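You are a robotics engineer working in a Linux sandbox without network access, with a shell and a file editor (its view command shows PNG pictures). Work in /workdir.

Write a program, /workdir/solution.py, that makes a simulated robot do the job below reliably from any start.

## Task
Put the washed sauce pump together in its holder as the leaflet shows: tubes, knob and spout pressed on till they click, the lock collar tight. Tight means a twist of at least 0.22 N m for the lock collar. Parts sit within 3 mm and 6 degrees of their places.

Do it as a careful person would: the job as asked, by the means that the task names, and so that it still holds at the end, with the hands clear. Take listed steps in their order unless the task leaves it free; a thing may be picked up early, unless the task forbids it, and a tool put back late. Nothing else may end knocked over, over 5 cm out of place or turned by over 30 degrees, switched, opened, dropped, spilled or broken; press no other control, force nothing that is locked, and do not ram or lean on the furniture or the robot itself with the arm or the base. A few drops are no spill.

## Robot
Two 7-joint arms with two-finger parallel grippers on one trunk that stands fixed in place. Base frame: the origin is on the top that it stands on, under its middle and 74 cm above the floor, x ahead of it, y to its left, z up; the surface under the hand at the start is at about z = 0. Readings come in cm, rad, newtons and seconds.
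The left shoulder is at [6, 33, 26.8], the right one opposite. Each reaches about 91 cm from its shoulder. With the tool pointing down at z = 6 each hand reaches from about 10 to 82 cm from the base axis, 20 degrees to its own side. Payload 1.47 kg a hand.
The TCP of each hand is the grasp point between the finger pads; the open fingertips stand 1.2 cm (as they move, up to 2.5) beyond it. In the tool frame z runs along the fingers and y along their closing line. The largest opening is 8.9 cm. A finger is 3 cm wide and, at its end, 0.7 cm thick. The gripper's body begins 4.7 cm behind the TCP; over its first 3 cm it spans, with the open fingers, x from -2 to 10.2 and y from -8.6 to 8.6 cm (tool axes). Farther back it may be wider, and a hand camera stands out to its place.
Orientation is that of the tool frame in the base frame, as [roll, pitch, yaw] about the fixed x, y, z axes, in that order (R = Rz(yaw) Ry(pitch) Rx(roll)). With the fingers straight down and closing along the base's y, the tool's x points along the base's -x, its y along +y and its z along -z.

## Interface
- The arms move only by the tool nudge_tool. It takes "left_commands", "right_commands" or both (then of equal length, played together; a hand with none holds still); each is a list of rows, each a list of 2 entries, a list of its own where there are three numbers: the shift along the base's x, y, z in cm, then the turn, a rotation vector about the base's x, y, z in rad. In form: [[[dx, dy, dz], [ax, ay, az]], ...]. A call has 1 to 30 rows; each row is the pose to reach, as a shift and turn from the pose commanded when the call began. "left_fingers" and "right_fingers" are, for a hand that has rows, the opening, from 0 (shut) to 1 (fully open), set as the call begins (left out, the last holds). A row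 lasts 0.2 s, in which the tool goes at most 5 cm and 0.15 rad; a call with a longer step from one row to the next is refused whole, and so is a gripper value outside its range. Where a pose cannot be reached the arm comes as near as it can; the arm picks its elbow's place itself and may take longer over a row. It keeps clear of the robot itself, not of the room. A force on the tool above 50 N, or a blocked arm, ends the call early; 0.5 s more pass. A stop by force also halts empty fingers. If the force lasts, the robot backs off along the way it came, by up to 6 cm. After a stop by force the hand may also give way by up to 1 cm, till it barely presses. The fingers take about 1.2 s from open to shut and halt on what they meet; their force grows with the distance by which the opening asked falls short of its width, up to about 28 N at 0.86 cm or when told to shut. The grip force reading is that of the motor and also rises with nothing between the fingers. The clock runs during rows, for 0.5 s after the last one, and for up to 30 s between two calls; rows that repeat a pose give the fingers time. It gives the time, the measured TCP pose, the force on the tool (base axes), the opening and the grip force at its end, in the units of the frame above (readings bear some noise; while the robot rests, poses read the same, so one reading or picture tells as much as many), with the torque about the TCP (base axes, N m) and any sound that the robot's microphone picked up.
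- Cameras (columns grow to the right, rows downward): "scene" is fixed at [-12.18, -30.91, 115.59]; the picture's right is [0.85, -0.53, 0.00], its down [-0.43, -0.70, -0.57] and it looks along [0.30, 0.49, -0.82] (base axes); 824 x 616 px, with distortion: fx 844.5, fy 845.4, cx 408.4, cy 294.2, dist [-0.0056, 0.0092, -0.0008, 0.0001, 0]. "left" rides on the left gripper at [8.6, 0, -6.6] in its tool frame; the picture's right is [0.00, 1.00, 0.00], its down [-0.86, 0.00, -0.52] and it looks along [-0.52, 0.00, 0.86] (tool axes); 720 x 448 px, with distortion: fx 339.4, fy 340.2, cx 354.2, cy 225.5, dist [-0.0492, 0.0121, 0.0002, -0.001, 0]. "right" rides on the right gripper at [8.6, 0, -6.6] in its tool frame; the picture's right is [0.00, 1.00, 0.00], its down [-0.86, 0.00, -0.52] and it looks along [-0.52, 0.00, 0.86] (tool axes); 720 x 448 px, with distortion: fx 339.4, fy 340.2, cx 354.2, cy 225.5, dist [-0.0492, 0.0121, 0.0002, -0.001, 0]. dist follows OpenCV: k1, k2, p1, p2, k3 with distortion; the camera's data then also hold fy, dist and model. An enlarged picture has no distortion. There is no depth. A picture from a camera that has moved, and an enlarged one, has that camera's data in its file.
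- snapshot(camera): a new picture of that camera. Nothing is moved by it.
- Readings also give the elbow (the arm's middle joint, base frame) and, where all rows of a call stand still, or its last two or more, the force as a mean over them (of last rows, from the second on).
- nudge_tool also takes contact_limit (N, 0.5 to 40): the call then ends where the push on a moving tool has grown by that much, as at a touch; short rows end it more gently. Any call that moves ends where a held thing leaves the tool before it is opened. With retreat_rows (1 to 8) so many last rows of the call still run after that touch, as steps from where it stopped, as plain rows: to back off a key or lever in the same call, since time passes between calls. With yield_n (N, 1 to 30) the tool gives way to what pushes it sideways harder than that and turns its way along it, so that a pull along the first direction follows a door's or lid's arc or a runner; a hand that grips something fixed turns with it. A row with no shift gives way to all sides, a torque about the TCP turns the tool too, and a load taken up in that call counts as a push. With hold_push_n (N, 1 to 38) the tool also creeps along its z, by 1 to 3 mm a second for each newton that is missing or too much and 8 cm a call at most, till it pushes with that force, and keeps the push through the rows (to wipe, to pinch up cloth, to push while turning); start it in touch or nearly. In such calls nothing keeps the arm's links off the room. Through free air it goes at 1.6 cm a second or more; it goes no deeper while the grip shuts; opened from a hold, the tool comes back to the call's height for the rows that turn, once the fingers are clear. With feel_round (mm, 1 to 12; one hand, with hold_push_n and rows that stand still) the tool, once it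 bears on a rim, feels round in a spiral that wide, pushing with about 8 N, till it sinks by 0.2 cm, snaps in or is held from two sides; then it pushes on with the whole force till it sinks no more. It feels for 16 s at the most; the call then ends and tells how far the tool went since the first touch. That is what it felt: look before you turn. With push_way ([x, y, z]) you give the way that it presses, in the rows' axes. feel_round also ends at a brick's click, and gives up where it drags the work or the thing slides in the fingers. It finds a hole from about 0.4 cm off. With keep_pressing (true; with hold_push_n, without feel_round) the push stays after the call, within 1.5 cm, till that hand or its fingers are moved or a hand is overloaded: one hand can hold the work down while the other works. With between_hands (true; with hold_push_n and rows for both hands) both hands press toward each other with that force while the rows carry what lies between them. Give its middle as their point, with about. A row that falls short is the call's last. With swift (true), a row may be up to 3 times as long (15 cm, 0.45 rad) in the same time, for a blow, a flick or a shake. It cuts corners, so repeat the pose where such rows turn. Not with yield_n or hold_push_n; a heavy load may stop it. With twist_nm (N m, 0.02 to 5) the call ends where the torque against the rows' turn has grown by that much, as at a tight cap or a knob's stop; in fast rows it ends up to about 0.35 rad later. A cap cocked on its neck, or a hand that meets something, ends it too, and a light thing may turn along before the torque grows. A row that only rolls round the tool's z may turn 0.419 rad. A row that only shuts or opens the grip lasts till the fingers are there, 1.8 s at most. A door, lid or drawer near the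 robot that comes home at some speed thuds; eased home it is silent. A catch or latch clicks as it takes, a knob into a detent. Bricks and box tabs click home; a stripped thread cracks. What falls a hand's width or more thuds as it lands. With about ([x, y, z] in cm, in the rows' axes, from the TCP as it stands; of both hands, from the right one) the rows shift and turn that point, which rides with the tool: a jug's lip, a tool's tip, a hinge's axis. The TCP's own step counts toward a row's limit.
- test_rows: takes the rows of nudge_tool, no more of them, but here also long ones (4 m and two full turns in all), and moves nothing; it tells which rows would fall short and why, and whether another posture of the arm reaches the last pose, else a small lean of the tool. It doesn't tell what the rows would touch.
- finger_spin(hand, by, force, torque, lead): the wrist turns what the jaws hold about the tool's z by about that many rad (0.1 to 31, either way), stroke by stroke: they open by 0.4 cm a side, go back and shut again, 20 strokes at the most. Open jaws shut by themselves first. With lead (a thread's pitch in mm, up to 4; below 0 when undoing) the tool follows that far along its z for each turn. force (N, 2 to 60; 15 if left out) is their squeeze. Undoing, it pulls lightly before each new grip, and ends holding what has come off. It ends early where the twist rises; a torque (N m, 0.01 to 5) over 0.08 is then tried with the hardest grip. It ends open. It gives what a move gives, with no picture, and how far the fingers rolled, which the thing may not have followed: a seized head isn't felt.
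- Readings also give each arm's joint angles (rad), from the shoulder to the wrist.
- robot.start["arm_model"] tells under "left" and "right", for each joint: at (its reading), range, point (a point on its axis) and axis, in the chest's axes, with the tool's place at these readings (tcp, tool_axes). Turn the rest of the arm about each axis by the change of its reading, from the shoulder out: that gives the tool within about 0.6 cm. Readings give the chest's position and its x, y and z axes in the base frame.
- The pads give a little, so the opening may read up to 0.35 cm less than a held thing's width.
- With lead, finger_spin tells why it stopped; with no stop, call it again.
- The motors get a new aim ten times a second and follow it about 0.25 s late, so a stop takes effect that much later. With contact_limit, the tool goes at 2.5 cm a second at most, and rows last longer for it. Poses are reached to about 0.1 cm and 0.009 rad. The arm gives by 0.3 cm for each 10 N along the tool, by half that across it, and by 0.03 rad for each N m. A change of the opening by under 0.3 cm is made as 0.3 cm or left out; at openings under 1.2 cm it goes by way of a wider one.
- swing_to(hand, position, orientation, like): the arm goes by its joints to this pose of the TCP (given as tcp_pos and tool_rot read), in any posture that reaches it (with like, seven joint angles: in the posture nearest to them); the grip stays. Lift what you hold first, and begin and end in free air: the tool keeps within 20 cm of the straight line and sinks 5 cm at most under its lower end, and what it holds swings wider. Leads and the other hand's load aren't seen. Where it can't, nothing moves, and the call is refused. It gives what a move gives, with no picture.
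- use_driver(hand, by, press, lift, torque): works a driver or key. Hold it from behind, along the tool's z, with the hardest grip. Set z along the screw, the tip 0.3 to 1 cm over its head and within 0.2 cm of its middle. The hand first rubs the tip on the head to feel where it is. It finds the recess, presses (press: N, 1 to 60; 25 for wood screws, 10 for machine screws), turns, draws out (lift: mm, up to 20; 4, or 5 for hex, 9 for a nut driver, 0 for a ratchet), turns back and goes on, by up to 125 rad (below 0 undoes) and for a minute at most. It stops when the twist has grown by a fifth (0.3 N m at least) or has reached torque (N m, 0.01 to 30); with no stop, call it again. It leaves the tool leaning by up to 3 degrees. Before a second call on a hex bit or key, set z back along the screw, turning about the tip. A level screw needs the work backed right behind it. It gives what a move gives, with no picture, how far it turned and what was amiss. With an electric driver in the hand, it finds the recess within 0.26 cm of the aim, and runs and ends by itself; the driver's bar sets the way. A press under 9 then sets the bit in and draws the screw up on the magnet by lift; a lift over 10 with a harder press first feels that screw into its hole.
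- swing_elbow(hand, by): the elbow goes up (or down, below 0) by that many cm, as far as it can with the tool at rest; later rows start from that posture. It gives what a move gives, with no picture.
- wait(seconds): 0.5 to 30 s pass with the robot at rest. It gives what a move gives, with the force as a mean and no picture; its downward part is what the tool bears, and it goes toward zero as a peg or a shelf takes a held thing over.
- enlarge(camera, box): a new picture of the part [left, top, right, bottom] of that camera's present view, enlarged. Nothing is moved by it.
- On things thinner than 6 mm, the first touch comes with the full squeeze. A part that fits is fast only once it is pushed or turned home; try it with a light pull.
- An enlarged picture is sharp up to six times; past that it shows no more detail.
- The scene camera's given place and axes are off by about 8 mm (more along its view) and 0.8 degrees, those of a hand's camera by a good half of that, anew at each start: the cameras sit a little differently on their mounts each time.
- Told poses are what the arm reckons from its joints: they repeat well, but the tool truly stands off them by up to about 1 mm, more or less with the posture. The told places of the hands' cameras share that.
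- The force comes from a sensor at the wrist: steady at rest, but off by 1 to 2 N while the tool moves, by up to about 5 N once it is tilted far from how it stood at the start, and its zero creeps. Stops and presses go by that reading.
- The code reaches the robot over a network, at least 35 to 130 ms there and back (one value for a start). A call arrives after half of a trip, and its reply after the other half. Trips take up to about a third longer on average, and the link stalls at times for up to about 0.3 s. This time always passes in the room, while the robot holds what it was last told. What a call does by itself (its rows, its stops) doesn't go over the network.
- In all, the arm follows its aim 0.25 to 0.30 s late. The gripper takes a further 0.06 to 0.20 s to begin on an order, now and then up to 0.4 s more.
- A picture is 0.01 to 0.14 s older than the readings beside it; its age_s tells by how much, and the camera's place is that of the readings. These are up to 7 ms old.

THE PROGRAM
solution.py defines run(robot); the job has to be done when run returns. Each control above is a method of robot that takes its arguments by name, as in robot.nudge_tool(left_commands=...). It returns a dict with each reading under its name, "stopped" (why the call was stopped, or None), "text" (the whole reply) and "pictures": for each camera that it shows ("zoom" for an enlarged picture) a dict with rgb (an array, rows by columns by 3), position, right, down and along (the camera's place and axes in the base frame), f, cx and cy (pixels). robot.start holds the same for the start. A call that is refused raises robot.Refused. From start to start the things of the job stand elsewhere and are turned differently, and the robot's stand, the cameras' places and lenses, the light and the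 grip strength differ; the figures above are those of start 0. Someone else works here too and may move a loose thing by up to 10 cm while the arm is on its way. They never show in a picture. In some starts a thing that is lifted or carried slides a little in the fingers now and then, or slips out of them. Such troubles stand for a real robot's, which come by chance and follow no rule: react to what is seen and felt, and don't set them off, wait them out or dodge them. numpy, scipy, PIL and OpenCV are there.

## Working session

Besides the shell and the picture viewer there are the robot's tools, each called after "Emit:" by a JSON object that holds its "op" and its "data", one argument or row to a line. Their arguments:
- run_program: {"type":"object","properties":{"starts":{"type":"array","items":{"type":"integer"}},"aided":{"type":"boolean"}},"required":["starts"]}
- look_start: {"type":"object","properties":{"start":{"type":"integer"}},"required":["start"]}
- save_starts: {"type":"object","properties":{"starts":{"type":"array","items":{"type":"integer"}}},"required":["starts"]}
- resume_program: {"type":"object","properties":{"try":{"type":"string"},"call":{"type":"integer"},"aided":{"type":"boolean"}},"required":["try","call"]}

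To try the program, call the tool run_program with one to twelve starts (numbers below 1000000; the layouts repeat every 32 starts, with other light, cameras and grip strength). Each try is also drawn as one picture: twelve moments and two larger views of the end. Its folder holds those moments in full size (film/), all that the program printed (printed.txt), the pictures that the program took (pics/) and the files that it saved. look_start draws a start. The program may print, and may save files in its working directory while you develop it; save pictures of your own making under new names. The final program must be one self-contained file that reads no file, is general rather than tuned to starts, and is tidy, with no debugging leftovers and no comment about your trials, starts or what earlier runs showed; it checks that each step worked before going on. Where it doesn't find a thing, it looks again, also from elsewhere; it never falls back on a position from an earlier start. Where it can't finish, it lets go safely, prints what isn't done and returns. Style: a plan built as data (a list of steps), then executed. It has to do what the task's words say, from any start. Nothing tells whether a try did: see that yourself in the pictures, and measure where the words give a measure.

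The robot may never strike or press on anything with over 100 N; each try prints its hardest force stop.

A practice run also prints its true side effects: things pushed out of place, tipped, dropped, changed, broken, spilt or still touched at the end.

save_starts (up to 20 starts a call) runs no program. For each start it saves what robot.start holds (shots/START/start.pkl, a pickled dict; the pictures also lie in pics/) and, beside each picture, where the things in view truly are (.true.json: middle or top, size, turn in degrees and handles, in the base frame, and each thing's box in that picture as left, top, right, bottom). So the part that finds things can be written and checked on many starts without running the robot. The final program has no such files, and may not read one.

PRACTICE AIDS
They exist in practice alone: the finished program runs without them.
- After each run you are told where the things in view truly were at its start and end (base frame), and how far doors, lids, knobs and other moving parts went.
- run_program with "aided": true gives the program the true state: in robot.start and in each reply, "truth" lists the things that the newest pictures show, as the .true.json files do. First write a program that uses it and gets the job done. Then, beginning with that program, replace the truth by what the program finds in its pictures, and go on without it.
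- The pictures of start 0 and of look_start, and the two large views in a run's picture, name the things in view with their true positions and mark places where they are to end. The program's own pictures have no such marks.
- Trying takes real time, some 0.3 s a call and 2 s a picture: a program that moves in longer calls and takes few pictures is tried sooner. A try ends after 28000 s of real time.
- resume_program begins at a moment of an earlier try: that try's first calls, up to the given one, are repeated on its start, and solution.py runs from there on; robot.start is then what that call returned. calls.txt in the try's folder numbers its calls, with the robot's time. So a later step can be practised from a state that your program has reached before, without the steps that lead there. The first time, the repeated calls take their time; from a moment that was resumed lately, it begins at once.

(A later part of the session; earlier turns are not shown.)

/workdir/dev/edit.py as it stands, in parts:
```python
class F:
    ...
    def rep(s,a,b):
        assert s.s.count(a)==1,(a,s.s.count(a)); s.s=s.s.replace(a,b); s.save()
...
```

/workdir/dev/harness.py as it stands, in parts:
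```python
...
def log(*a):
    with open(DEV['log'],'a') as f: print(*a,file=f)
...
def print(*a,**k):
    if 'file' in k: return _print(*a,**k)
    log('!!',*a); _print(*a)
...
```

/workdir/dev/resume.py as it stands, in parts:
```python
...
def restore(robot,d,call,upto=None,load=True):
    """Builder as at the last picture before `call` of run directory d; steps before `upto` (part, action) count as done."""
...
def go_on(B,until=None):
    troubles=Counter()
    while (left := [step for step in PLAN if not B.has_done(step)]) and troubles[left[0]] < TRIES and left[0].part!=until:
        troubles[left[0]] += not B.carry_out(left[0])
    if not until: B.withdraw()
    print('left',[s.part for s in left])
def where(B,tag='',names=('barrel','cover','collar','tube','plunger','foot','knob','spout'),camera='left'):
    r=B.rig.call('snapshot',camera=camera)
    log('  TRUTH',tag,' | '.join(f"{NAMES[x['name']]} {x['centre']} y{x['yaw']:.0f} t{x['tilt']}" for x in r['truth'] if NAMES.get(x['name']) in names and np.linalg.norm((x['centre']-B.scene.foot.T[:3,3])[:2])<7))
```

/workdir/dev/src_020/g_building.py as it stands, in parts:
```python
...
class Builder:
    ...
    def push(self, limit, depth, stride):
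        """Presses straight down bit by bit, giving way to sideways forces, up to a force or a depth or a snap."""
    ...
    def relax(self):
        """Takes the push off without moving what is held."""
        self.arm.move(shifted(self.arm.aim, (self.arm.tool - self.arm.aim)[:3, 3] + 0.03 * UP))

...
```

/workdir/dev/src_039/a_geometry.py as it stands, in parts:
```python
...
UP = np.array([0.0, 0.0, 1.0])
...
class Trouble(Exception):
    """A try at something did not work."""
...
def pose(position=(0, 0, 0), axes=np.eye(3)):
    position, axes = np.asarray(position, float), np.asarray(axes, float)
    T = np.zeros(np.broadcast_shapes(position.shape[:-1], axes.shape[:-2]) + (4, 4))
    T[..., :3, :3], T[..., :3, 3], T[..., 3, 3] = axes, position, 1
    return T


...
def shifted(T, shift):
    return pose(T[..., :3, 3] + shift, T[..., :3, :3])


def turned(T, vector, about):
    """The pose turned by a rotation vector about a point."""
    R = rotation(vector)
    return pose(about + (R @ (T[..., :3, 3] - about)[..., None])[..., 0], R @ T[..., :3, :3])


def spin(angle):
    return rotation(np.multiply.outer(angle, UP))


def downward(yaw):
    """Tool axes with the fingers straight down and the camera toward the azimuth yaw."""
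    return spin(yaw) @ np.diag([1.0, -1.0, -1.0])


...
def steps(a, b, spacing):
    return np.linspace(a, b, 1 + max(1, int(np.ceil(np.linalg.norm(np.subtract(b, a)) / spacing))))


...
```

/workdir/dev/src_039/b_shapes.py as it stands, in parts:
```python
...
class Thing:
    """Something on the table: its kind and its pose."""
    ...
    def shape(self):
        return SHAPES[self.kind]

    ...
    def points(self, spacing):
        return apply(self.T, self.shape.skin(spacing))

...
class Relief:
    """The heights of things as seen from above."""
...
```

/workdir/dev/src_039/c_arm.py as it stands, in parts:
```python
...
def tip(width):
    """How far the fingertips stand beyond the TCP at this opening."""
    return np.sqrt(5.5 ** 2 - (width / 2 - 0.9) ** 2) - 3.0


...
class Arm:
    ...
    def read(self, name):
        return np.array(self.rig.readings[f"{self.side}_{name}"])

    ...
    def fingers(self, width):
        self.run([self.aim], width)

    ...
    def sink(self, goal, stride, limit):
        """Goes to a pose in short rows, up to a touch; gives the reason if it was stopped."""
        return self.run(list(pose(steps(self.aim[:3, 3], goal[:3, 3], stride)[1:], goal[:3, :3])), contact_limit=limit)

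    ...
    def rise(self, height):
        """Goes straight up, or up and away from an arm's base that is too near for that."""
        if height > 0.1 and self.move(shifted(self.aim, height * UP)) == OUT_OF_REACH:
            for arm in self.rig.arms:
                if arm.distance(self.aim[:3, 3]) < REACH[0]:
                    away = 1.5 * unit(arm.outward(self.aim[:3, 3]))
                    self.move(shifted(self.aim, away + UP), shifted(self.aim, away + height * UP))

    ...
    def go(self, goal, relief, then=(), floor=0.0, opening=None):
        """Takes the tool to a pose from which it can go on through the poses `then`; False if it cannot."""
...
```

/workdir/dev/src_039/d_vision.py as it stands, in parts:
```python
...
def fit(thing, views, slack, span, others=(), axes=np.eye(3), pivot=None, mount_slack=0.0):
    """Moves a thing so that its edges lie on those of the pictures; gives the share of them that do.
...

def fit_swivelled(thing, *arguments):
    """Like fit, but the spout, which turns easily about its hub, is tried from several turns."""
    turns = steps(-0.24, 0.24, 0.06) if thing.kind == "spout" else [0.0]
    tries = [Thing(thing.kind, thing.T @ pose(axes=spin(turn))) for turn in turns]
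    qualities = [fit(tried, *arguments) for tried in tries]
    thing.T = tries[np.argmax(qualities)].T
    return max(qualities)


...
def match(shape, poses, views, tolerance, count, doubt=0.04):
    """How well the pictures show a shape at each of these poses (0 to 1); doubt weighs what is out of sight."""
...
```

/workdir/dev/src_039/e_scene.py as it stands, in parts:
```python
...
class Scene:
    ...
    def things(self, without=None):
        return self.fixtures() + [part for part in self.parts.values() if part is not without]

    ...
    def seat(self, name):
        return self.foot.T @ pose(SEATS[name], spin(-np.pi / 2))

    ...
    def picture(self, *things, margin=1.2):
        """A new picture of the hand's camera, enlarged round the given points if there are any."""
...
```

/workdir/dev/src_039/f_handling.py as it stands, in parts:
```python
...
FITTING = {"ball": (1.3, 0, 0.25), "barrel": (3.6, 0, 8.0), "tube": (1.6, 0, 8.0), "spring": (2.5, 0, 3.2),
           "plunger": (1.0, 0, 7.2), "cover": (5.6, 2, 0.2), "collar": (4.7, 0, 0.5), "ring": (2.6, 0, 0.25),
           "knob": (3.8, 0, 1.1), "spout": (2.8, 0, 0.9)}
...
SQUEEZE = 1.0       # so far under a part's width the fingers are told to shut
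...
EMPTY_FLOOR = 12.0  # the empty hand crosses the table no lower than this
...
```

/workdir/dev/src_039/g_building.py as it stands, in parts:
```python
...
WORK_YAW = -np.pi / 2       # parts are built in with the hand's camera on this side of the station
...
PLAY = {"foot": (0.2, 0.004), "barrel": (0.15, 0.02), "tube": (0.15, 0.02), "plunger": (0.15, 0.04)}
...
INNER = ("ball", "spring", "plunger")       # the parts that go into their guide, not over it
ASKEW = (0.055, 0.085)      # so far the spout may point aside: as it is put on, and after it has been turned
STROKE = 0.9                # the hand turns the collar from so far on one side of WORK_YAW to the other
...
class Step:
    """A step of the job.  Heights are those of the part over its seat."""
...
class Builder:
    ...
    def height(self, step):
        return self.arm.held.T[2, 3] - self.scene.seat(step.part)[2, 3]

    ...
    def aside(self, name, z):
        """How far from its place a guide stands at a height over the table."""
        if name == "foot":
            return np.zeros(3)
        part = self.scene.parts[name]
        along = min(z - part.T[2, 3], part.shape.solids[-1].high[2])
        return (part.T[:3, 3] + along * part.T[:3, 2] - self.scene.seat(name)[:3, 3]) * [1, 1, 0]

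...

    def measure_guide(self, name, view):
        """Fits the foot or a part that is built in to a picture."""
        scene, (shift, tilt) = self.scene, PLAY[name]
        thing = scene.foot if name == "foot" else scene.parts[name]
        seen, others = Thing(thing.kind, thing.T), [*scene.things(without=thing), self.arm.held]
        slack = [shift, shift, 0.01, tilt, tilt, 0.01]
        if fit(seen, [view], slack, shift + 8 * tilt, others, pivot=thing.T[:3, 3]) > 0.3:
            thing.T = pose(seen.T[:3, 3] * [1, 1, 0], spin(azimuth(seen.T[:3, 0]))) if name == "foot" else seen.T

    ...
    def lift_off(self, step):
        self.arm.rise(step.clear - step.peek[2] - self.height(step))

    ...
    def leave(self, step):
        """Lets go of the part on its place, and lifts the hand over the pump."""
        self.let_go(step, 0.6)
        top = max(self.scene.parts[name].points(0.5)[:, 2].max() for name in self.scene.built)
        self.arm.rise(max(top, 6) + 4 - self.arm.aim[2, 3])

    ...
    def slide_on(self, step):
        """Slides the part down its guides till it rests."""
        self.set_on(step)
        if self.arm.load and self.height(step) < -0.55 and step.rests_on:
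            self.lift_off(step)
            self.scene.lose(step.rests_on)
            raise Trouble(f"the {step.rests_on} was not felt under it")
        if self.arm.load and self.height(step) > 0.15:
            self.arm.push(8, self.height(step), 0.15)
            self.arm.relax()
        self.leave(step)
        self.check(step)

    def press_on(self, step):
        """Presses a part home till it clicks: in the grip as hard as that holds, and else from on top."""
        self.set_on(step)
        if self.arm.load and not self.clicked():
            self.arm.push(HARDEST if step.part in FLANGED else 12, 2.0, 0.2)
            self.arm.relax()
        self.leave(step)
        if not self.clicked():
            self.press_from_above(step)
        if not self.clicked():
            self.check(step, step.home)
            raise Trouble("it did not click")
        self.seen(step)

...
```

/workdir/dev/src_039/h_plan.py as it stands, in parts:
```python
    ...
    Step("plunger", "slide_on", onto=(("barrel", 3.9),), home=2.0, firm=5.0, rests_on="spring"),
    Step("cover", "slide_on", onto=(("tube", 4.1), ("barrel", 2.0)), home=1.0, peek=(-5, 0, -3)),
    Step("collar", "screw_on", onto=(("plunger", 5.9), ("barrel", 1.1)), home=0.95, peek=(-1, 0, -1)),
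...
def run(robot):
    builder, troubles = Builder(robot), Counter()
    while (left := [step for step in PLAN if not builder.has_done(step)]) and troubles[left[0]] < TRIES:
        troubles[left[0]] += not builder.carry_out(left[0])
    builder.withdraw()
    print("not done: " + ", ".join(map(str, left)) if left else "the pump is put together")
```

```bash
cd /workdir && cat runs/040_start207/log.txt | cut -c1-200 | head -70; grep -n "== slide_on cover" -A45 runs/039_start207/log.txt | cut -c1-220 | head -70
```

```text
2 t450 nul 1 fingers=0.63 p 29.94 33.59 16.5 r -3.138 -0.017 -1.568 F -0.3 0.2 0.0 M -0.04 -0.02 -0.01 w 5.63  
3 t451 nul 1  p 29.94 33.59 16.5 r -3.138 -0.017 -1.568 F -0.3 0.1 0.1 M -0.04 -0.02 -0.01 w 5.63  
5 enlarge camera=left box=[173, 140, 507, 348]
  fit barrel q 0.76 moved [-0.02  0.11 -0.01] [-1.  -0.2 -0. ] at [29.92 33.77  7.54] lean 1.0 err [-0.08  0.17 -0.06] tilt 2
  fit barrel q 0.77 moved [-0.    0.01 -0.01] [-0. -0. -0.] at [29.92 33.78  7.53] lean 1.0 err [-0.08  0.18 -0.07] tilt 2
  fit barrel q 0.78 moved [ 0.    0.01 -0.01] [-0.  0. -0.] at [29.92 33.78  7.52] lean 1.0 err [-0.08  0.18 -0.08] tilt 2
MEASURE first [29.93 33.7   2.57] [-0.19  1.03]
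6 snapshot camera=left
  TRUTH first barrel [30.0, 33.6, 7.6] y124 t2 | foot [30.0, 31.5, 2.3] y-90 t0
7 t454 nul 1  p 29.94 33.86 16.0 r 3.137 0.0 -1.569 F 0.1 0.0 0.2 M -0.01 0.03 0.0 w 5.63  
8 t456 nul 8 limit=4 p 29.95 33.85 13.05 r 3.135 0.0 -1.569 F -0.2 0.2 0.2 M -0.04 -0.01 0.0 w 5.63  
9 t457 nul 1 fingers=0.29 p 29.96 33.85 13.06 r 3.136 0.0 -1.569 F 0.3 0.1 0.3 M -0.05 -0.04 0.0 w 3.61  
10 t458 nul 3  p 29.94 33.78 13.04 r 3.138 0.007 -1.569 F -0.1 0.1 0.1 M -0.04 0.12 0.01 w 3.61  
11 t460 nul 3  p 29.97 33.66 13.06 r 3.136 0.021 -1.567 F -0.4 0.4 0.3 M -0.04 0.03 0.02 w 3.61  
12 t461 nul 3  p 29.99 33.52 13.05 r 3.136 0.035 -1.567 F -0.3 0.4 0.0 M -0.04 0.0 -0.01 w 3.61  
13 t462 nul 1 fingers=0.56 p 29.99 33.51 13.05 r 3.136 0.035 -1.567 F -0.2 0.3 -0.1 M -0.05 -0.01 0.0 w 5.04  
14 t463 nul 1  p 29.93 33.5 16.05 r 3.138 0.035 -1.567 F -0.2 0.4 0.1 M -0.08 -0.02 0.0 w 5.04  
15 t464 nul 1 fingers=0.63 p 29.96 33.56 16.04 r 3.136 0.035 -1.569 F -0.5 0.3 0.0 M -0.06 -0.06 0.0 w 5.63  
16 t465 nul 1  p 29.96 33.64 16.5 r -3.14 -0.021 -1.567 F -0.4 0.2 -0.1 M -0.05 -0.04 -0.01 w 5.63  
18 enlarge camera=left box=[173, 140, 507, 348]
  fit barrel q 0.76 moved [-0.02 -0.   -0.01] [ 0.8 -0.3 -0. ] at [29.92 33.67  7.54] lean 0.8 err [-0.08  0.17 -0.06] tilt 0
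  fit barrel q 0.77 moved [ 0.    0.01 -0.01] [ 0.  0. -0.] at [29.92 33.67  7.53] lean 0.9 err [-0.08  0.17 -0.07] tilt 0
  fit barrel q 0.78 moved [-0.    0.   -0.01] [-0.  0. -0.] at [29.92 33.68  7.52] lean 0.8 err [-0.08  0.18 -0.08] tilt 0
MEASURE after dy -0.3 [29.94 33.75  2.57] [-0.26 -0.8 ]
19 snapshot camera=left
  TRUTH after dy -0.3 barrel [30.0, 33.5, 7.6] y124 t0 | foot [30.0, 31.5, 2.3] y-90 t0
20 t468 nul 1  p 29.95 33.94 15.96 r 3.135 -0.002 -1.569 F -0.2 0.2 0.0 M -0.04 0.0 0.01 w 5.63  
21 t470 nul 8 limit=4 p 30.01 33.93 13.02 r 3.136 -0.002 -1.569 F -0.3 0.2 0.0 M -0.05 -0.04 0.0 w 5.63  
22 t472 nul 1 fingers=0.29 p 30.01 33.93 13.02 r 3.136 -0.002 -1.569 F 0.0 0.4 0.2 M -0.06 -0.04 0.01 w 3.61  
23 t474 nul 3  p 29.96 33.87 13.03 r 3.141 0.005 -1.569 F 0.2 1.2 0.1 M -0.06 -0.03 0.03 w 3.61  
24 t475 nul 3  p 29.96 33.69 13.05 r -3.141 0.021 -1.569 F 0.0 2.4 0.0 M -0.08 0.0 0.0 w 3.61  
25 t476 nul 3  p 29.97 33.57 13.03 r 3.14 0.031 -1.569 F -0.5 2.5 0.5 M -0.08 0.0 0.0 w 3.61  
26 t477 nul 3  p 29.96 33.49 13.05 r 3.138 0.044 -1.568 F -0.9 3.5 0.4 M -0.09 -0.05 -0.02 w 3.61  
27 t479 nul 3  p 29.98 33.38 13.07 r 3.138 0.056 -1.568 F -0.7 3.2 0.4 M -0.06 -0.03 -0.01 w 3.61  
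28 t480 nul 3  p 29.97 33.31 13.08 r 3.14 0.065 -1.567 F -1.3 4.0 0.8 M -0.05 0.04 -0.03 w 3.61  
29 t481 nul 1 fingers=0.56 p 29.97 33.21 13.03 r 3.14 0.065 -1.567 F -0.5 0.4 -0.3 M -0.07 -0.06 -0.01 w 5.04  
30 t482 nul 1  p 29.93 33.23 16.03 r -3.141 0.065 -1.567 F -0.5 0.4 0.2 M -0.08 -0.03 -0.02 w 5.04  
31 t483 nul 1 fingers=0.63 p 29.92 33.23 16.06 r -3.141 0.065 -1.567 F -0.2 0.3 -0.2 M -0.05 0.0 -0.01 w 5.63  
32 t484 nul 1  p 29.94 33.72 16.5 r 3.141 -0.017 -1.571 F -0.4 0.2 -0.1 M -0.05 -0.05 -0.01 w 5.63  
34 enlarge camera=left box=[172, 138, 507, 346]
  fit barrel q 0.43 moved [-0.02 -0.06  0.  ] [ 0.3 -0.3  0. ] at [29.91 33.61  7.55] lean 0.4 err [-0.09  0.41 -0.05] tilt 3
  fit barrel q 0.43 moved [ 0.   -0.06  0.  ] [ 0.6 -0.   0. ] at [29.92 33.56  7.55] lean 1.0 err [-0.08  0.36 -0.05] tilt 3
  fit barrel q 0.53 moved [ 0.01 -0.07  0.  ] [0.9 0.2 0. ] at [29.93 33.48  7.55] lean 1.8 err [-0.07  0.28 -0.05] tilt 3
MEASURE after dy -0.6 [29.95 33.63  2.6 ] [-0.21 -1.75]
35 snapshot camera=left
  TRUTH after dy -0.6 barrel [30.0, 33.2, 7.6] y125 t3 | foot [30.0, 31.4, 2.3] y-90 t0
36 t486 nul 1  p 30.0 33.92 16.11 r 3.139 -0.003 -1.569 F -0.4 0.2 0.1 M -0.04 -0.04 0.0 w 5.63  
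37 t489 nul 8 limit=4 p 29.98 33.95 12.97 r 3.139 -0.003 -1.569 F -0.2 0.4 0.2 M -0.08 -0.01 0.0 w 5.63  
38 t490 nul 1 fingers=0.29 p 29.99 33.97 13.1 r 3.139 -0.003 -1.569 F -0.5 0.5 0.4 M -0.06 -0.02 0.01 w 3.61  
39 t492 nul 3  p 30.0 34.0 13.09 r 3.14 -0.014 -1.571 F -1.0 0.8 2.7 M -0.04 0.03 -0.04 w 3.61  
40 t493 nul 3  p 29.97 34.15 13.06 r -3.141 -0.028 -1.571 F -0.2 -0.2 0.1 M -0.08 -0.05 0.01 w 3.61  
41 t494 nul 3  p 29.99 34.27 13.06 r 3.138 -0.037 -1.571 F -0.5 0.2 0.0 M -0.07 -0.04 -0.01 w 3.61  
42 t496 nul 3  p 29.95 34.33 13.04 r -3.14 -0.049 -1.571 F -0.3 0.2 0.3 M 0.01 -0.1 -0.02 w 3.56  
43 t497 nul 1 fingers=0.56 p 29.95 34.33 13.03 r -3.14 -0.049 -1.571 F -0.3 0.2 0.2 M -0.04 -0.02 -0.01 w 5.04  
44 t498 nul 1  p 29.96 34.38 16.03 r -3.138 -0.047 -1.571 F -0.5 0.2 0.0 M -0.03 -0.04 0.0 w 5.04  
45 t499 nul 1 fingers=0.63 p 29.97 34.38 16.05 r -3.14 -0.049 -1.571 F -0.1 0.1 0.0 M -0.02 0.01 0.0 w 5.63  
46 t500 nul 1  p 30.02 33.66 16.55 r 3.141 -0.019 -1.571 F -0.2 0.2 -0.1 M -0.06 -0.01 0.0 w 5.63  
48 enlarge camera=left box=[175, 139, 508, 347]
  fit barrel q 0.62 moved [-0.01 -0.08 -0.  ] [ 1.  -0.1  0. ] at [29.92 33.59  7.55] lean 1.0 err [-0.08  0.19 -0.05] tilt 1
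  fit barrel q 0.77 moved [-0.   -0.06 -0.01] [ 0.8 -0.1 -0. ] at [29.92 33.54  7.54] lean 1.8 err [-0.08  0.14 -0.06] tilt 1
  fit barrel q 0.78 moved [-0.    0.01 -0.01] [-0. -0. -0.] at [29.92 33.54  7.53] lean 1.8 err [-0.08  0.14 -0.07] tilt 1
MEASURE after dy 0.4 [29.94 33.69  2.58] [-0.21 -1.75]
49 snapshot camera=left
  TRUTH after dy 0.4 barrel [30.0, 33.4, 7.6] y125 t1 | foot [30.0, 31.5, 2.3] y-90 t0
50 t503 nul 1 fingers=0.29 p 30.02 33.67 16.52 r 3.141 -0.019 -1.571 F -0.2 0.2 -0.2 M -0.05 0.0 0.0 w 2.64  
51 t504 nul 2  p 29.94 33.72 16.86 r -3.141 -0.003 -1.571 F -0.4 0.4 0.0 M -0.08 -0.04 -0.01 w 2.64  
52 t505 nul 1  p 29.93 33.72 16.72 r 3.14 -0.003 -1.571 F -0.4 0.0 -0.1 M -0.03 -0.03 -0.01 w 2.64  
53 t508 nul 12 limit=3 p 29.96 33.65 15.08 r 3.14 -0.003 -1.571 F -0.5 0.4 0.5 M -0.03 -0.05 0.0 w 2.64 row 11: touch 
54 t509 nul 3  p 30.0 33.65 15.07 r 3.14 -0.003 -1.571 F -1.5 0.2 4.6 M -0.05 0.03 0.0 w 2.68  
55 t510 nul 3  p 30.04 33.74 15.04 r -3.141 -0.003 -1.571 F -1.7 0.1 8.4 M -0.01 0.09 -0.01 w 2.68  
429:== slide_on cover call 371 cpu 65
430-372 t587 nul 1 fingers=0.85 p 29.96 33.72 22.57 r -3.14 -0.004 -1.567 F -0.5 0.5 0.3 M -0.08 -0.05 0.0 w 7.59  
431-374 t589 nul 5  p 34.96 33.86 29.98 r 3.138 0.002 -1.568 F -0.5 0.2 0.0 M -0.04 -0.05 -0.01 w 7.59  
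432-375 t591 swl 0  p 14.8 60.64 29.99 r -3.14 -0.002 -1.436 F -0.3 0.1 0.1 M -0.02 -0.02 0.0 w 7.59  
433-377 t594 nul 10  p 13.94 57.52 8.87 r -3.141 -0.002 -1.609 F -0.7 0.2 0.1 M -0.04 -0.07 0.0 w 7.59  
434-  APPROACH cover True w 5.6 open 7.6 tilt 0
435-379 enlarge camera=left box=[150, 120, 534, 359]
436-  fit cover q 0.93 moved [-0.    0.1  -0.11] [-0.   0.1 -0.3] at [13.93 59.69  0.29] lean 0.1 err [-0.07  0.19 -0.11] tilt 0
437-  fit cover q 0.89 moved [0.   0.01 0.  ] [-0.6  0.1 -0. ] at [13.92 59.62  0.41] lean 0.7 err [-0.08  0.12  0.01] tilt 0
438-  fit cover q 0.84 moved [0.   0.01 0.  ] [0. 0. 0.] at [13.92 59.63  0.4 ] lean 0.0 err [-0.08  0.13  0.  ] tilt 0
439-  shown cover 0.82 sight 0.65 views 1
440-380 t598 nul 2 limit=4 p 13.9 57.61 4.9 r -3.141 0.0 -1.609 F -0.5 0.6 0.1 M -0.1 -0.06 0.0 w 7.59  
441-381 t600 nul 7 limit=4 p 13.91 57.65 2.42 r -3.141 0.0 -1.609 F -0.4 0.2 0.2 M -0.05 -0.04 0.0 w 7.59  
442-382 t602 nul 1 fingers=0.52 p 13.91 57.65 2.43 r -3.141 0.0 -1.609 F -0.4 0.3 0.4 M -0.06 -0.04 0.0 w 5.61  
443-384 enlarge camera=left box=[112, 174, 550, 447]
444-  fit cover q 0.84 moved [-0.1  -0.16 -0.03] [-0.3  0.  -0.3] at [13.91 59.62  0.38] lean 0.3 err [-0.09  0.12 -0.02] tilt 0
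445-385 t604 nul 2  p 13.88 57.59 4.85 r -3.141 -0.002 -1.609 F -0.4 0.4 -0.2 M -0.09 -0.03 0.0 w 5.61  
446-387 t610 nul 25  p 30.05 34.72 23.09 r 3.14 0.007 -1.562 F -0.5 0.3 -0.3 M -0.07 -0.05 0.0 w 5.61  
447-389 snapshot camera=left
448-  fit cover q 0.87 moved [ 0.01  0.05 -0.06] [ 0.5 -0.   0.2] at [29.97 36.78 20.99] lean 0.6 err [-0.03  0.18 -0.11] tilt 0
449-  fit tube q 0.57 moved [ 0.01  0.03 -0.  ] [-0.1 -0.   0. ] at [29.96 28.69  8.6 ] lean 0.5 err [-0.04  0.19 -0.  ] tilt 0
450-  fit barrel q 0.67 moved [ 0.04  0.01 -0.  ] [-0.4  0.3  0. ] at [29.98 33.85  7.55] lean 1.0 err [-0.02  0.15 -0.05] tilt 2
451-390 t613 nul 5  p 30.1 29.79 19.88 r 3.14 -0.004 -1.574 F -0.4 0.3 -0.2 M -0.07 -0.04 0.0 w 5.61  
452-  LINEUP cover [0. 0. 0.] held [30.02 31.65 17.36] targets [29.98 31.64] [29.98 31.94] load y 0.08
453-391 t615 nul 4 limit=3 p 30.13 29.79 19.05 r 3.14 -0.004 -1.574 F -0.4 0.2 -0.1 M -0.05 -0.04 -0.01 w 5.61  
454-392 t616 nul 4 limit=3 p 30.02 29.78 18.21 r 3.14 -0.004 -1.574 F -0.3 0.3 -0.3 M -0.07 -0.03 0.0 w 5.61  
455-393 t618 nul 3 limit=3 p 30.06 29.81 17.57 r 3.14 -0.004 -1.574 F -0.4 0.2 0.0 M -0.04 -0.03 0.0 w 5.61  
456-394 t619 nul 3 limit=3 p 30.08 29.79 16.94 r 3.14 -0.004 -1.574 F -0.3 0.3 -0.1 M -0.07 -0.03 0.01 w 5.61  
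457-395 t621 nul 4 limit=3 p 30.1 29.79 16.35 r 3.14 -0.004 -1.574 F -0.5 -0.5 -0.5 M -0.06 -0.03 -0.01 w 5.61 row 4: touch 
458-396 t622 nul 3  p 30.09 29.79 16.22 r 3.14 -0.004 -1.574 F -0.3 -0.2 -0.4 M -0.02 -0.02 0.0 w 5.61  
459-397 t623 nul 3  p 30.08 29.78 16.1 r 3.14 -0.004 -1.574 F -0.5 0.2 -0.4 M -0.04 -0.06 0.0 w 5.61  
460-398 t624 nul 3  p 30.07 29.78 15.97 r 3.14 -0.004 -1.574 F -0.5 0.2 -0.3 M -0.05 -0.06 0.0 w 5.61  
461-399 t626 nul 2 limit=3 p 30.03 29.85 15.76 r 3.14 -0.004 -1.574 F -0.7 -0.6 -0.4 M -0.04 -0.05 -0.01 w 5.61 row 2: touch 
462-400 t627 nul 3  p 29.99 29.86 15.72 r -3.142 -0.005 -1.574 F -0.1 -2.5 0.6 M -0.08 -0.07 0.01 w 5.61  
463-401 t628 nul 3  p 29.95 29.86 15.58 r 3.14 -0.004 -1.574 F -0.6 -0.6 -0.2 M -0.04 -0.05 -0.01 w 5.61  
464-402 t630 nul 3  p 30.04 29.78 15.47 r 3.14 -0.004 -1.574 F -0.5 0.2 -0.2 M -0.05 -0.04 0.0 w 5.61  
465-403 t631 nul 13 limit=3 p 29.98 29.87 15.45 r -3.14 -0.005 -1.574 F -0.1 -2.4 -1.0 M -0.08 -0.06 0.0 w 5.61 row 2: touch 
466-404 t632 nul 3  p 29.98 29.87 15.35 r -3.133 -0.001 -1.576 F 0.5 -3.1 0.2 M -0.12 -0.07 0.03 w 5.61  
467-405 t633 nul 3  p 29.99 29.85 15.15 r -3.135 0.0 -1.576 F -1.0 -1.0 0.2 M -0.09 -0.08 -0.01 w 5.61  
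468-406 t634 nul 12 limit=3 p 29.98 29.96 15.18 r -3.131 -0.007 -1.58 F 0.2 -3.7 -0.1 M -0.12 -0.07 0.02 w 5.61 row 2: touch 
469-407 t636 nul 3  p 30.01 29.96 15.17 r -3.136 -0.007 -1.579 F -0.8 -4.4 1.2 M -0.19 -0.03 -0.01 w 5.61  
470-408 t637 nul 3  p 29.95 29.87 14.93 r -3.138 -0.002 -1.58 F -0.1 -0.7 0.2 M -0.05 -0.05 0.0 w 5.61  
471-409 t638 nul 3  p 29.97 29.85 14.88 r -3.138 0.007 -1.576 F -1.4 -0.4 3.0 M 0.1 -0.04 0.04 w 5.61  
472-410 t639 nul 11 limit=3 p 29.98 29.89 14.88 r -3.141 0.005 -1.578 F -1.1 -4.0 1.4 M -0.08 -0.01 -0.01 w 5.61 row 2: touch 
473-411 t641 nul 3  p 29.99 29.84 14.88 r 3.138 0.01 -1.573 F 0.3 -2.9 2.1 M 0.02 -0.06 0.04 w 5.61  
474-412 t642 nul 3  p 30.01 29.82 14.84 r 3.136 0.016 -1.573 F -1.9 -0.9 4.7 M 0.19 -0.03 0.05 w 5.61  
```

```bash
cd /workdir && cat dev/edit.py | head -20; python - <<'E'
import re
def sub(f,a,b,n=1):
    s=open(f).read(); assert s.count(a)>=1,(f,a); assert n==0 or s.count(a)==n,(f,a,s.count(a)); open(f,'w').write(s.replace(a,b))
d='src/d_vision.py'; g='src/g_building.py'; h='src/h_plan.py'
sub(d,'''def fit_swivelled(thing, *arguments):
    """Like fit, but the spout, which turns easily about its hub, is tried from several turns."""
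    turns = steps(-0.24, 0.24, 0.06) if thing.kind == "spout" else [0.0]
    tries = [Thing(thing.kind, thing.T @ pose(axes=spin(turn))) for turn in turns]
    qualities = [fit(tried, *arguments) for tried in tries]
    thing.T = tries[np.argmax(qualities)].T
    return max(qualities)
''','''def fit_from(starts, thing, *arguments, **options):
    """Like fit, but tried from several poses."""
    tries = [Thing(thing.kind, start) for start in starts]
    qualities = [fit(tried, *arguments, **options) for tried in tries]
    thing.T = tries[np.argmax(qualities)].T
    return max(qualities)


def fit_swivelled(thing, *arguments):
    """Like fit, but the spout, which turns easily about its hub, is tried from several turns."""
    turns = steps(-0.24, 0.24, 0.06) if thing.kind == "spout" else np.zeros(1)
    return fit_from(thing.T @ pose(axes=spin(turns)), thing, *arguments)
''')
sub(g,'''    def measure_guide(self, name, view):
        """Fits the foot or a part that is built in to a picture."""
        scene, (shift, tilt) = self.scene, PLAY[name]
        thing = scene.foot if name == "foot" else scene.parts[name]
        seen, others = Thing(thing.kind, thing.T), [*scene.things(without=thing), self.arm.held]
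        slack = [shift, shift, 0.01, tilt, tilt, 0.01]
        if fit(seen, [view], slack, shift + 8 * tilt, others, pivot=thing.T[:3, 3]) > 0.3:
''','''    def measure_guide(self, name, view, leans=(0.0,)):
        """Fits the foot or a part that is built in to a picture, from these leans along the foot."""
        scene, (shift, tilt) = self.scene, PLAY[name]
        thing = scene.foot if name == "foot" else scene.parts[name]
        seen, others = Thing(thing.kind, thing.T), scene.things(without=thing)
        others += [self.arm.held] if self.arm.load else []
        starts = turned(thing.T, np.outer(leans, scene.foot.T[:3, 0]), thing.T[:3, 3])
        slack = [shift, shift, 0.01, tilt, tilt, 0.01]
        if fit_from(starts, seen, [view], slack, shift + 8 * tilt, others, pivot=thing.T[:3, 3]) > 0.3:
''')
sub(g,'''    def press_on(self, step):
''','''    def bridge(self, step):
        """Slides on a part that joins the barrel to the tube."""
        if step.part not in self.scene.built:
            self.true_up()
        self.slide_on(step)

    def true_up(self):
        """Stands the barrel, which can lean a little on its snap, so that its top is at its distance from the tube."""
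        arm, scene, width = self.arm, self.scene, FITTING["barrel"][0]
        barrel, foot, (across, along, _) = scene.parts["barrel"], scene.seat("barrel")[:3, 3], scene.foot.T[:3, :3].T
        top = foot + barrel.shape.solids[0].high[2] * UP
        grip = pose(top + (tip(width) - 0.8) * UP, scene.foot.T[:3, :3] @ downward(WORK_YAW))
        for _ in range(4):
            if not arm.go(shifted(grip, 4.5 * UP), Relief(scene.things()), [grip], EMPTY_FLOOR, width + 1.6):
                raise Trouble("the arm found no way to the pump")
            view = scene.picture(barrel.points(1.0), scene.parts["tube"].points(1.0))
            self.measure_guide("tube", view)
            self.measure_guide("barrel", view, steps(-0.06, 0.06, 0.03))
            error = (self.aside("barrel", top[2]) - self.aside("tube", top[2])) @ along
            if abs(error) < OFF_DISTANCE:
                return
            if not arm.sink(shifted(grip, self.aside("barrel", top[2])), 0.4, 4):
                arm.fingers(width - SQUEEZE)
                leans = steps(0, error / (top - foot)[2], 0.006)[1:]
                arm.run([turned(arm.aim, part * across, foot) for part in leans], contact_limit=6)
                arm.fingers(width + 1.6)
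            arm.rise(4.5)

    def press_on(self, step):
''')
sub(g,'''ASKEW = (0.055''','''OFF_DISTANCE = 0.14         # so far the barrel's top may be off its distance from the tube for the cover to go on
ASKEW = (0.055''')
sub(h,'''Step("cover", "slide_on", onto=(("tube", 4.1), ("barrel", 2.0)), home=1.0,''','''Step("cover", "bridge", onto=(("tube", 4.1), ("barrel", 2.0)), home=0.5,''')
E
grep -h "LOWER cover" runs/0[23]*/log.txt | awk '{print $3,$5}' | sort | uniq -c | sort -k3 -n | tail -40
```

```text
class F:
    def __init__(s,p): s.p='/workdir/src/'+p; s.s=open(s.p).read()
    def rep(s,a,b):
        assert s.s.count(a)==1,(a,s.s.count(a)); s.s=s.s.replace(a,b); s.save()
    def between(s,a,b,new):
        assert s.s.count(a)==1,(a,s.s.count(a))
        i=s.s.index(a); j=len(s.s) if b is None else s.s.index(b,i+1); s.s=s.s[:i]+new+s.s[j:]; s.save()
    def save(s): open(s.p,'w').write(s.s)
      1 True -0.12
      3 True -0.10
      1 True -0.09
      3 True -0.08
      2 True -0.07
      2 True -0.06
      2 True -0.05
      1 True -0.04
      1 True -0.02
      1 True -0.01
      1 True 0.00
      1 True 0.01
      1 True 0.04
      2 True 0.05
      1 True 0.27
      1 True 0.42
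      1 True 0.68
      1 True 0.70
      1 True 0.72
      1 True 0.73
      1 True 0.79
      1 True 0.81
      1 True 0.82
      1 True 0.84
      1 True 0.86
      1 True 0.89
      2 True 0.91
      1 True 0.92
      1 True 0.94
      1 True 0.97
      1 True 0.98
      1 False 1.52
```

```bash
cd /workdir && cat > dev/ends.py <<'E'
"""height of slid-on parts when they are let go"""
import sys,re,collections
out=collections.defaultdict(list)
for d in sys.argv[1:]:
    try: L=open(d+'/log.txt').read().splitlines()
    except: continue
    z=None; cur=None
    for l in L:
        m=re.match(r'\d+ t\d+ nul.* p (\S+) (\S+) (\S+) r',l)
        if m:
            if cur and 'fingers' in l: out[cur[0]].append((round(cur[1]+z-cur[2],2),cur[1],d[-3:])); cur=None
            z=float(m.group(3))
        m=re.match(r'  LOWER (cover|plunger|ring \d) True height (\S+)',l)
        if m: cur=(m.group(1),float(m.group(2)),z)
for k,v in out.items(): print(k,len(v),sorted(v)[-6:])
E
python dev/ends.py runs/02[5-9]* runs/03*
```

```text
plunger 25 [(-0.02, -0.02, '205'), (-0.02, -0.02, '207'), (0.01, 0.01, '185'), (0.01, 0.01, '209'), (0.01, 0.44, '198'), (0.09, 0.09, '190')]
cover 25 [(0.03, 0.84, '208'), (0.04, 0.7, '202'), (0.04, 0.91, '203'), (0.04, 0.92, '198'), (0.05, 0.05, '191'), (0.86, 0.86, '207')]
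ring 1 24 [(0.05, 1.18, '190'), (0.06, 1.87, '196'), (0.07, 0.07, '185'), (0.08, 1.95, '205'), (0.1, 0.83, '198'), (0.15, 0.16, '206')]
ring 2 24 [(0.05, 0.05, '184'), (0.05, 0.05, '194'), (0.05, 0.05, '208'), (0.08, 0.08, '187'), (0.09, 0.09, '185'), (0.1, 0.47, '190')]
```

```bash
cd /workdir && python - <<'E'
import sys; sys.path.insert(0,'dev')
from edit import F
F('h_plan.py').rep('("barrel", 2.0)), home=0.5,','("barrel", 2.0)), home=1.0,')
g=F('g_building.py')
g.rep('''            self.arm.push(8, self.height(step), 0.15)
            self.arm.relax()
        self.leave(step)
''','''            self.arm.push(8, self.height(step), 0.15)
            self.arm.relax()
        if self.arm.load and self.height(step) > 0.45:
            self.lift_off(step)
            self.misses[step] += 1
            raise Trouble("it did not go all the way down")
        self.leave(step)
''')
E
cat > dev/x5.py <<'E'
def run(robot):
    B=restore(robot,'039_start207',371,upto=('cover','bridge'),load=False)
    where(B,'before')
    _t=B.true_up
    def t(): _t(); where(B,'trued')
    B.true_up=t
    go_on(B,until='collar'); where(B,'after')
E
bash dev/x.sh dev/x5.py
```

```text
(no output)
```

Emit:
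{"op": "resume_program", "data": {
  "try": "039_start207",
  "call": 371,
  "aided": true
}}

```text
start 207: the program ran to its end; ended at 647 s after 48 calls; force stops 0; side effects: none; picture: runs/041_start207/film.png
truly, at the start (base frame, cm): valve ball middle [38.4, 65.8, 0.7], turned 77.0 degrees; return spring middle [16.7, 28.3, 2.3], turned 108.0 degrees; plunger middle [25.4, 37.1, 1.0], turned 133.0 degrees; pump cover middle [47.2, 37.3, 1.3], turned -88.0 degrees; portion ring middle [11.4, 10.0, 0.6], turned 80.0 degrees; portion ring middle [36.4, 18.6, 0.6], turned 5.0 degrees; pump barrel middle [35.7, 32.8, 2.0], turned -173.0 degrees; outlet tube middle [44.5, 47.5, 6.8], turned -90.0 degrees; lock collar middle [23.5, 12.9, 0.9], turned 133.0 degrees; red knob middle [18.7, -3.1, 1.5], turned -113.0 degrees; swivel spout middle [41.4, 7.6, 1.6], turned 161.0 degrees; grey wash jet middle [45.0, -11.5, 1.8], turned -90.0 degrees; brass rinse nozzle middle [40.0, -11.5, 1.8], turned -90.0 degrees; brass rinse nozzle middle [45.0, -16.5, 1.8], turned -90.0 degrees; grey wash jet middle [40.0, -16.5, 1.8], turned -90.0 degrees; sauce pump leaflet middle [61.4, 31.5, 13.3], turned -90.0 degrees
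truly, at the end (base frame, cm): plunger middle [30.0, 33.6, 13.6], turned -38.0 degrees; pump cover middle [30.1, 31.6, 11.0], turned -91.0 degrees; portion ring middle [11.4, 10.0, 0.6], turned 80.0 degrees; portion ring middle [36.4, 18.6, 0.6], turned 5.0 degrees; pump barrel middle [30.1, 33.5, 7.6], turned 124.0 degrees; outlet tube middle [30.0, 28.5, 8.6], turned 148.0 degrees; lock collar middle [23.5, 12.9, 0.9], turned 133.0 degrees; red knob middle [18.7, -3.1, 1.5], turned -113.0 degrees; swivel spout middle [41.4, 7.6, 1.6], turned 161.0 degrees; valve foot middle [30.0, 31.5, 2.3], turned -90.0 degrees; sauce pump leaflet middle [61.4, 31.5, 13.3], turned -90.0 degrees
left ['collar', 'ring 1', 'ring 2', 'knob', 'spout', 'spout']
```

```bash
cd /workdir && cut -c1-200 runs/041_start207/log.txt | grep -v "^[0-9]* t[0-9]* nul [0-9]*  p" | head -70
```

```text
2 snapshot camera=left
  TRUTH before plunger [30.0, 33.8, 13.6] y-38 t0 | barrel [30.0, 33.7, 7.6] y124 t2 | tube [30.0, 28.5, 8.6] y148 t0 | foot [30.0, 31.5, 2.3] y-90 t0
== bridge cover call 2 cpu 1
3 t588 nul 1 fingers=0.58 p 29.95 33.72 22.58 r -3.14 -0.003 -1.568 F -0.5 0.5 0.2 M -0.08 -0.05 0.0 w 5.19  
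7 enlarge camera=left box=[130, 50, 551, 312]
  fit tube q 0.66 moved [0.02 0.04 0.  ] [-0.4 -0.  -0. ] at [29.96 28.7   8.6 ] lean 0.2 err [-0.04  0.2  -0.  ] tilt 0
  fit barrel q 0.59 moved [ 0.02 -0.18  0.  ] [0.8 0.1 0. ] at [29.97 33.97  7.54] lean 3.2 err [-0.03  0.27 -0.06] tilt 2
  fit barrel q 0.63 moved [ 0.04 -0.09  0.  ] [ 0.   0.3 -0. ] at [29.98 33.9   7.54] lean 2.3 err [-0.02  0.2  -0.06] tilt 2
  fit barrel q 0.69 moved [ 0.03  0.02 -0.  ] [-0.5  0.4 -0. ] at [29.98 33.86  7.55] lean 1.2 err [-0.02  0.16 -0.05] tilt 2
  fit barrel q 0.51 moved [0.04 0.05 0.  ] [-0.7  0.4 -0. ] at [29.98 33.75  7.55] lean 0.4 err [-0.02  0.05 -0.05] tilt 2
  fit barrel q 0.44 moved [-0.01  0.12  0.  ] [-0.8 -0.2  0. ] at [29.93 33.67  7.54] lean 2.1 err [-0.07 -0.03 -0.06] tilt 2
8 t594 nul 12 limit=4 p 30.15 33.97 14.1 r 3.136 0.002 -1.576 F -0.4 0.1 0.2 M -0.02 -0.04 0.0 w 5.19  
9 t596 nul 1 fingers=0.29 p 30.14 33.98 14.09 r 3.136 0.002 -1.576 F -0.6 0.3 0.2 M -0.05 -0.02 0.0 w 3.56  
10 t598 nul 5 limit=6 p 30.07 33.63 14.1 r 3.14 0.034 -1.574 F -0.6 1.0 0.1 M 0.0 -0.03 0.0 w 3.56  
11 t599 nul 1 fingers=0.58 p 30.09 33.63 14.18 r 3.14 0.034 -1.574 F -0.5 0.3 0.0 M -0.06 -0.06 -0.01 w 5.24  
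16 enlarge camera=left box=[129, 49, 552, 312]
  fit tube q 0.67 moved [ 0.01  0.01 -0.  ] [-0.2  0.   0. ] at [29.98 28.7   8.6 ] lean 0.1 err [-0.02  0.2  -0.  ] tilt 0
  fit barrel q 0.42 moved [ 0.   -0.17  0.  ] [ 0.8 -0.4  0. ] at [29.98 33.99  7.54] lean 3.8 err [-0.12  0.49 -0.06] tilt 0
  fit barrel q 0.50 moved [ 0.01 -0.07  0.  ] [ 0.2 -0.1  0. ] at [29.99 33.94  7.54] lean 2.7 err [-0.11  0.44 -0.06] tilt 0
  fit barrel q 0.61 moved [ 0.03 -0.14  0.  ] [0.5 0.  0. ] at [30.   33.73  7.55] lean 0.6 err [-0.1   0.23 -0.05] tilt 0
  fit barrel q 0.70 moved [ 0.03 -0.02 -0.  ] [ 0.1  0.2 -0. ] at [30.   33.69  7.55] lean 0.8 err [-0.1   0.19 -0.05] tilt 0
  fit barrel q 0.69 moved [0.03 0.16 0.  ] [-1.2  0.2 -0. ] at [30.   33.72  7.55] lean 1.1 err [-0.1   0.22 -0.05] tilt 0
17 snapshot camera=left
  TRUTH trued plunger [30.0, 33.6, 13.6] y-38 t0 | barrel [30.1, 33.5, 7.6] y124 t0 | tube [30.0, 28.5, 8.6] y148 t0 | foot [30.0, 31.5, 2.3] y-90 t0
18 t605 nul 1 fingers=0.85 p 29.99 33.64 18.63 r 3.136 0.003 -1.574 F -0.4 0.5 0.3 M -0.08 -0.03 0.0 w 7.63  
21 t609 swl 0  p 14.81 60.6 29.99 r -3.14 -0.002 -1.443 F -0.5 0.2 0.1 M -0.05 -0.05 0.0 w 7.63  
  APPROACH cover True w 5.6 open 7.6 tilt 0
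25 enlarge camera=left box=[149, 119, 535, 359]
  fit cover q 0.93 moved [-0.02  0.1  -0.09] [-0.   0.1 -0.3] at [13.91 59.69  0.31] lean 0.1 err [-0.09  0.19 -0.09] tilt 0
  fit cover q 0.87 moved [-0.01 -0.05  0.  ] [0. 0. 0.] at [13.9  59.64  0.4 ] lean 0.0 err [-0.1   0.14  0.  ] tilt 0
  shown cover 0.84 sight 0.65 views 1
26 t616 nul 2 limit=4 p 13.88 57.62 4.88 r -3.141 -0.002 -1.606 F -0.5 0.2 0.0 M -0.05 -0.05 0.0 w 7.63  
27 t618 nul 7 limit=4 p 13.88 57.68 2.41 r -3.14 0.0 -1.606 F -0.4 0.1 0.1 M -0.03 -0.03 0.0 w 7.63  
28 t620 nul 1 fingers=0.52 p 13.88 57.68 2.42 r -3.14 0.0 -1.614 F -0.8 -0.6 3.0 M 0.17 -0.03 0.01 w 5.61  
30 enlarge camera=left box=[111, 174, 551, 447]
  fit cover q 0.84 moved [-0.1  -0.14 -0.03] [-0.3  0.1 -0.1] at [13.88 59.62  0.36] lean 0.3 err [-0.12  0.12 -0.04] tilt 0
35 snapshot camera=left
  fit cover q 0.88 moved [ 0.01  0.05 -0.05] [ 0.5 -0.   0.1] at [29.96 36.84 20.93] lean 0.5 err [-0.04  0.14 -0.07] tilt 0
  fit tube q 0.59 moved [-0.03 -0.04 -0.  ] [ 0.4 -0.1  0. ] at [29.95 28.66  8.6 ] lean 0.4 err [-0.05  0.16 -0.  ] tilt 0
  fit barrel q 0.67 moved [-0.02 -0.03  0.  ] [-0. -0.  0.] at [29.98 33.66  7.55] lean 0.7 err [-0.12  0.16 -0.05] tilt 0
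  LINEUP cover [0. 0. 0.] held [30.06 31.58 17.37] targets [29.99 31.62] [29.99 31.6 ] load y 0.09
37 t633 nul 4 limit=3 p 30.11 29.77 19.03 r -3.14 -0.005 -1.583 F -0.5 0.1 -0.2 M -0.03 -0.06 0.0 w 5.61  
38 t634 nul 4 limit=3 p 30.09 29.77 18.18 r -3.138 -0.007 -1.583 F -0.4 0.0 -0.1 M -0.02 -0.03 0.0 w 5.61  
39 t635 nul 3 limit=3 p 29.97 29.76 17.58 r -3.14 -0.005 -1.583 F -0.5 0.1 0.0 M -0.05 -0.05 0.0 w 5.61  
40 t637 nul 3 limit=3 p 30.06 29.8 16.91 r -3.14 -0.005 -1.583 F -0.5 0.0 -0.3 M -0.02 -0.04 0.0 w 5.61  
41 t638 nul 4 limit=3 p 30.08 29.79 16.16 r -3.138 -0.007 -1.583 F -0.4 -0.1 -0.1 M -0.06 -0.06 0.0 w 5.61  
42 t639 nul 3 limit=3 p 30.04 29.72 15.46 r -3.14 -0.005 -1.583 F -0.4 0.2 -0.2 M -0.05 -0.03 0.0 w 5.61  
43 t642 nul 13 limit=3 p 30.05 29.79 12.97 r -3.14 -0.005 -1.583 F -0.6 0.0 0.7 M 0.0 -0.05 -0.01 w 5.61 row 12: touch 
  LOWER cover True height -0.04 held [29.99 31.64] trim [-0.05  0.01  0.  ]
44 t644 nul 1 fingers=0.77 p 30.05 29.79 12.96 r -3.14 -0.005 -1.583 F -0.6 0.3 0.3 M -0.06 -0.07 -0.01 w 6.84  
47 enlarge camera=left box=[168, 102, 516, 318]
  fit cover q 0.85 moved [ 0.02  0.12 -0.  ] [ 0.   0.1 -0.8] at [30.01 31.77 10.9 ] lean 0.1 err [-0.09  0.17 -0.1 ] tilt 1
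  shown cover 0.75 sight 0.43 views 1
!! left ['collar', 'ring 1', 'ring 2', 'knob', 'spout', 'spout']
48 snapshot camera=left
  TRUTH after plunger [30.0, 33.6, 13.6] y-38 t0 | cover [30.1, 31.6, 11.0] y-91 t1 | barrel [30.1, 33.5, 7.6] y124 t0 | tube [30.0, 28.5, 8.6] y148 t0 | foot [30.0, 31.5, 2.3] y-90 t0
```

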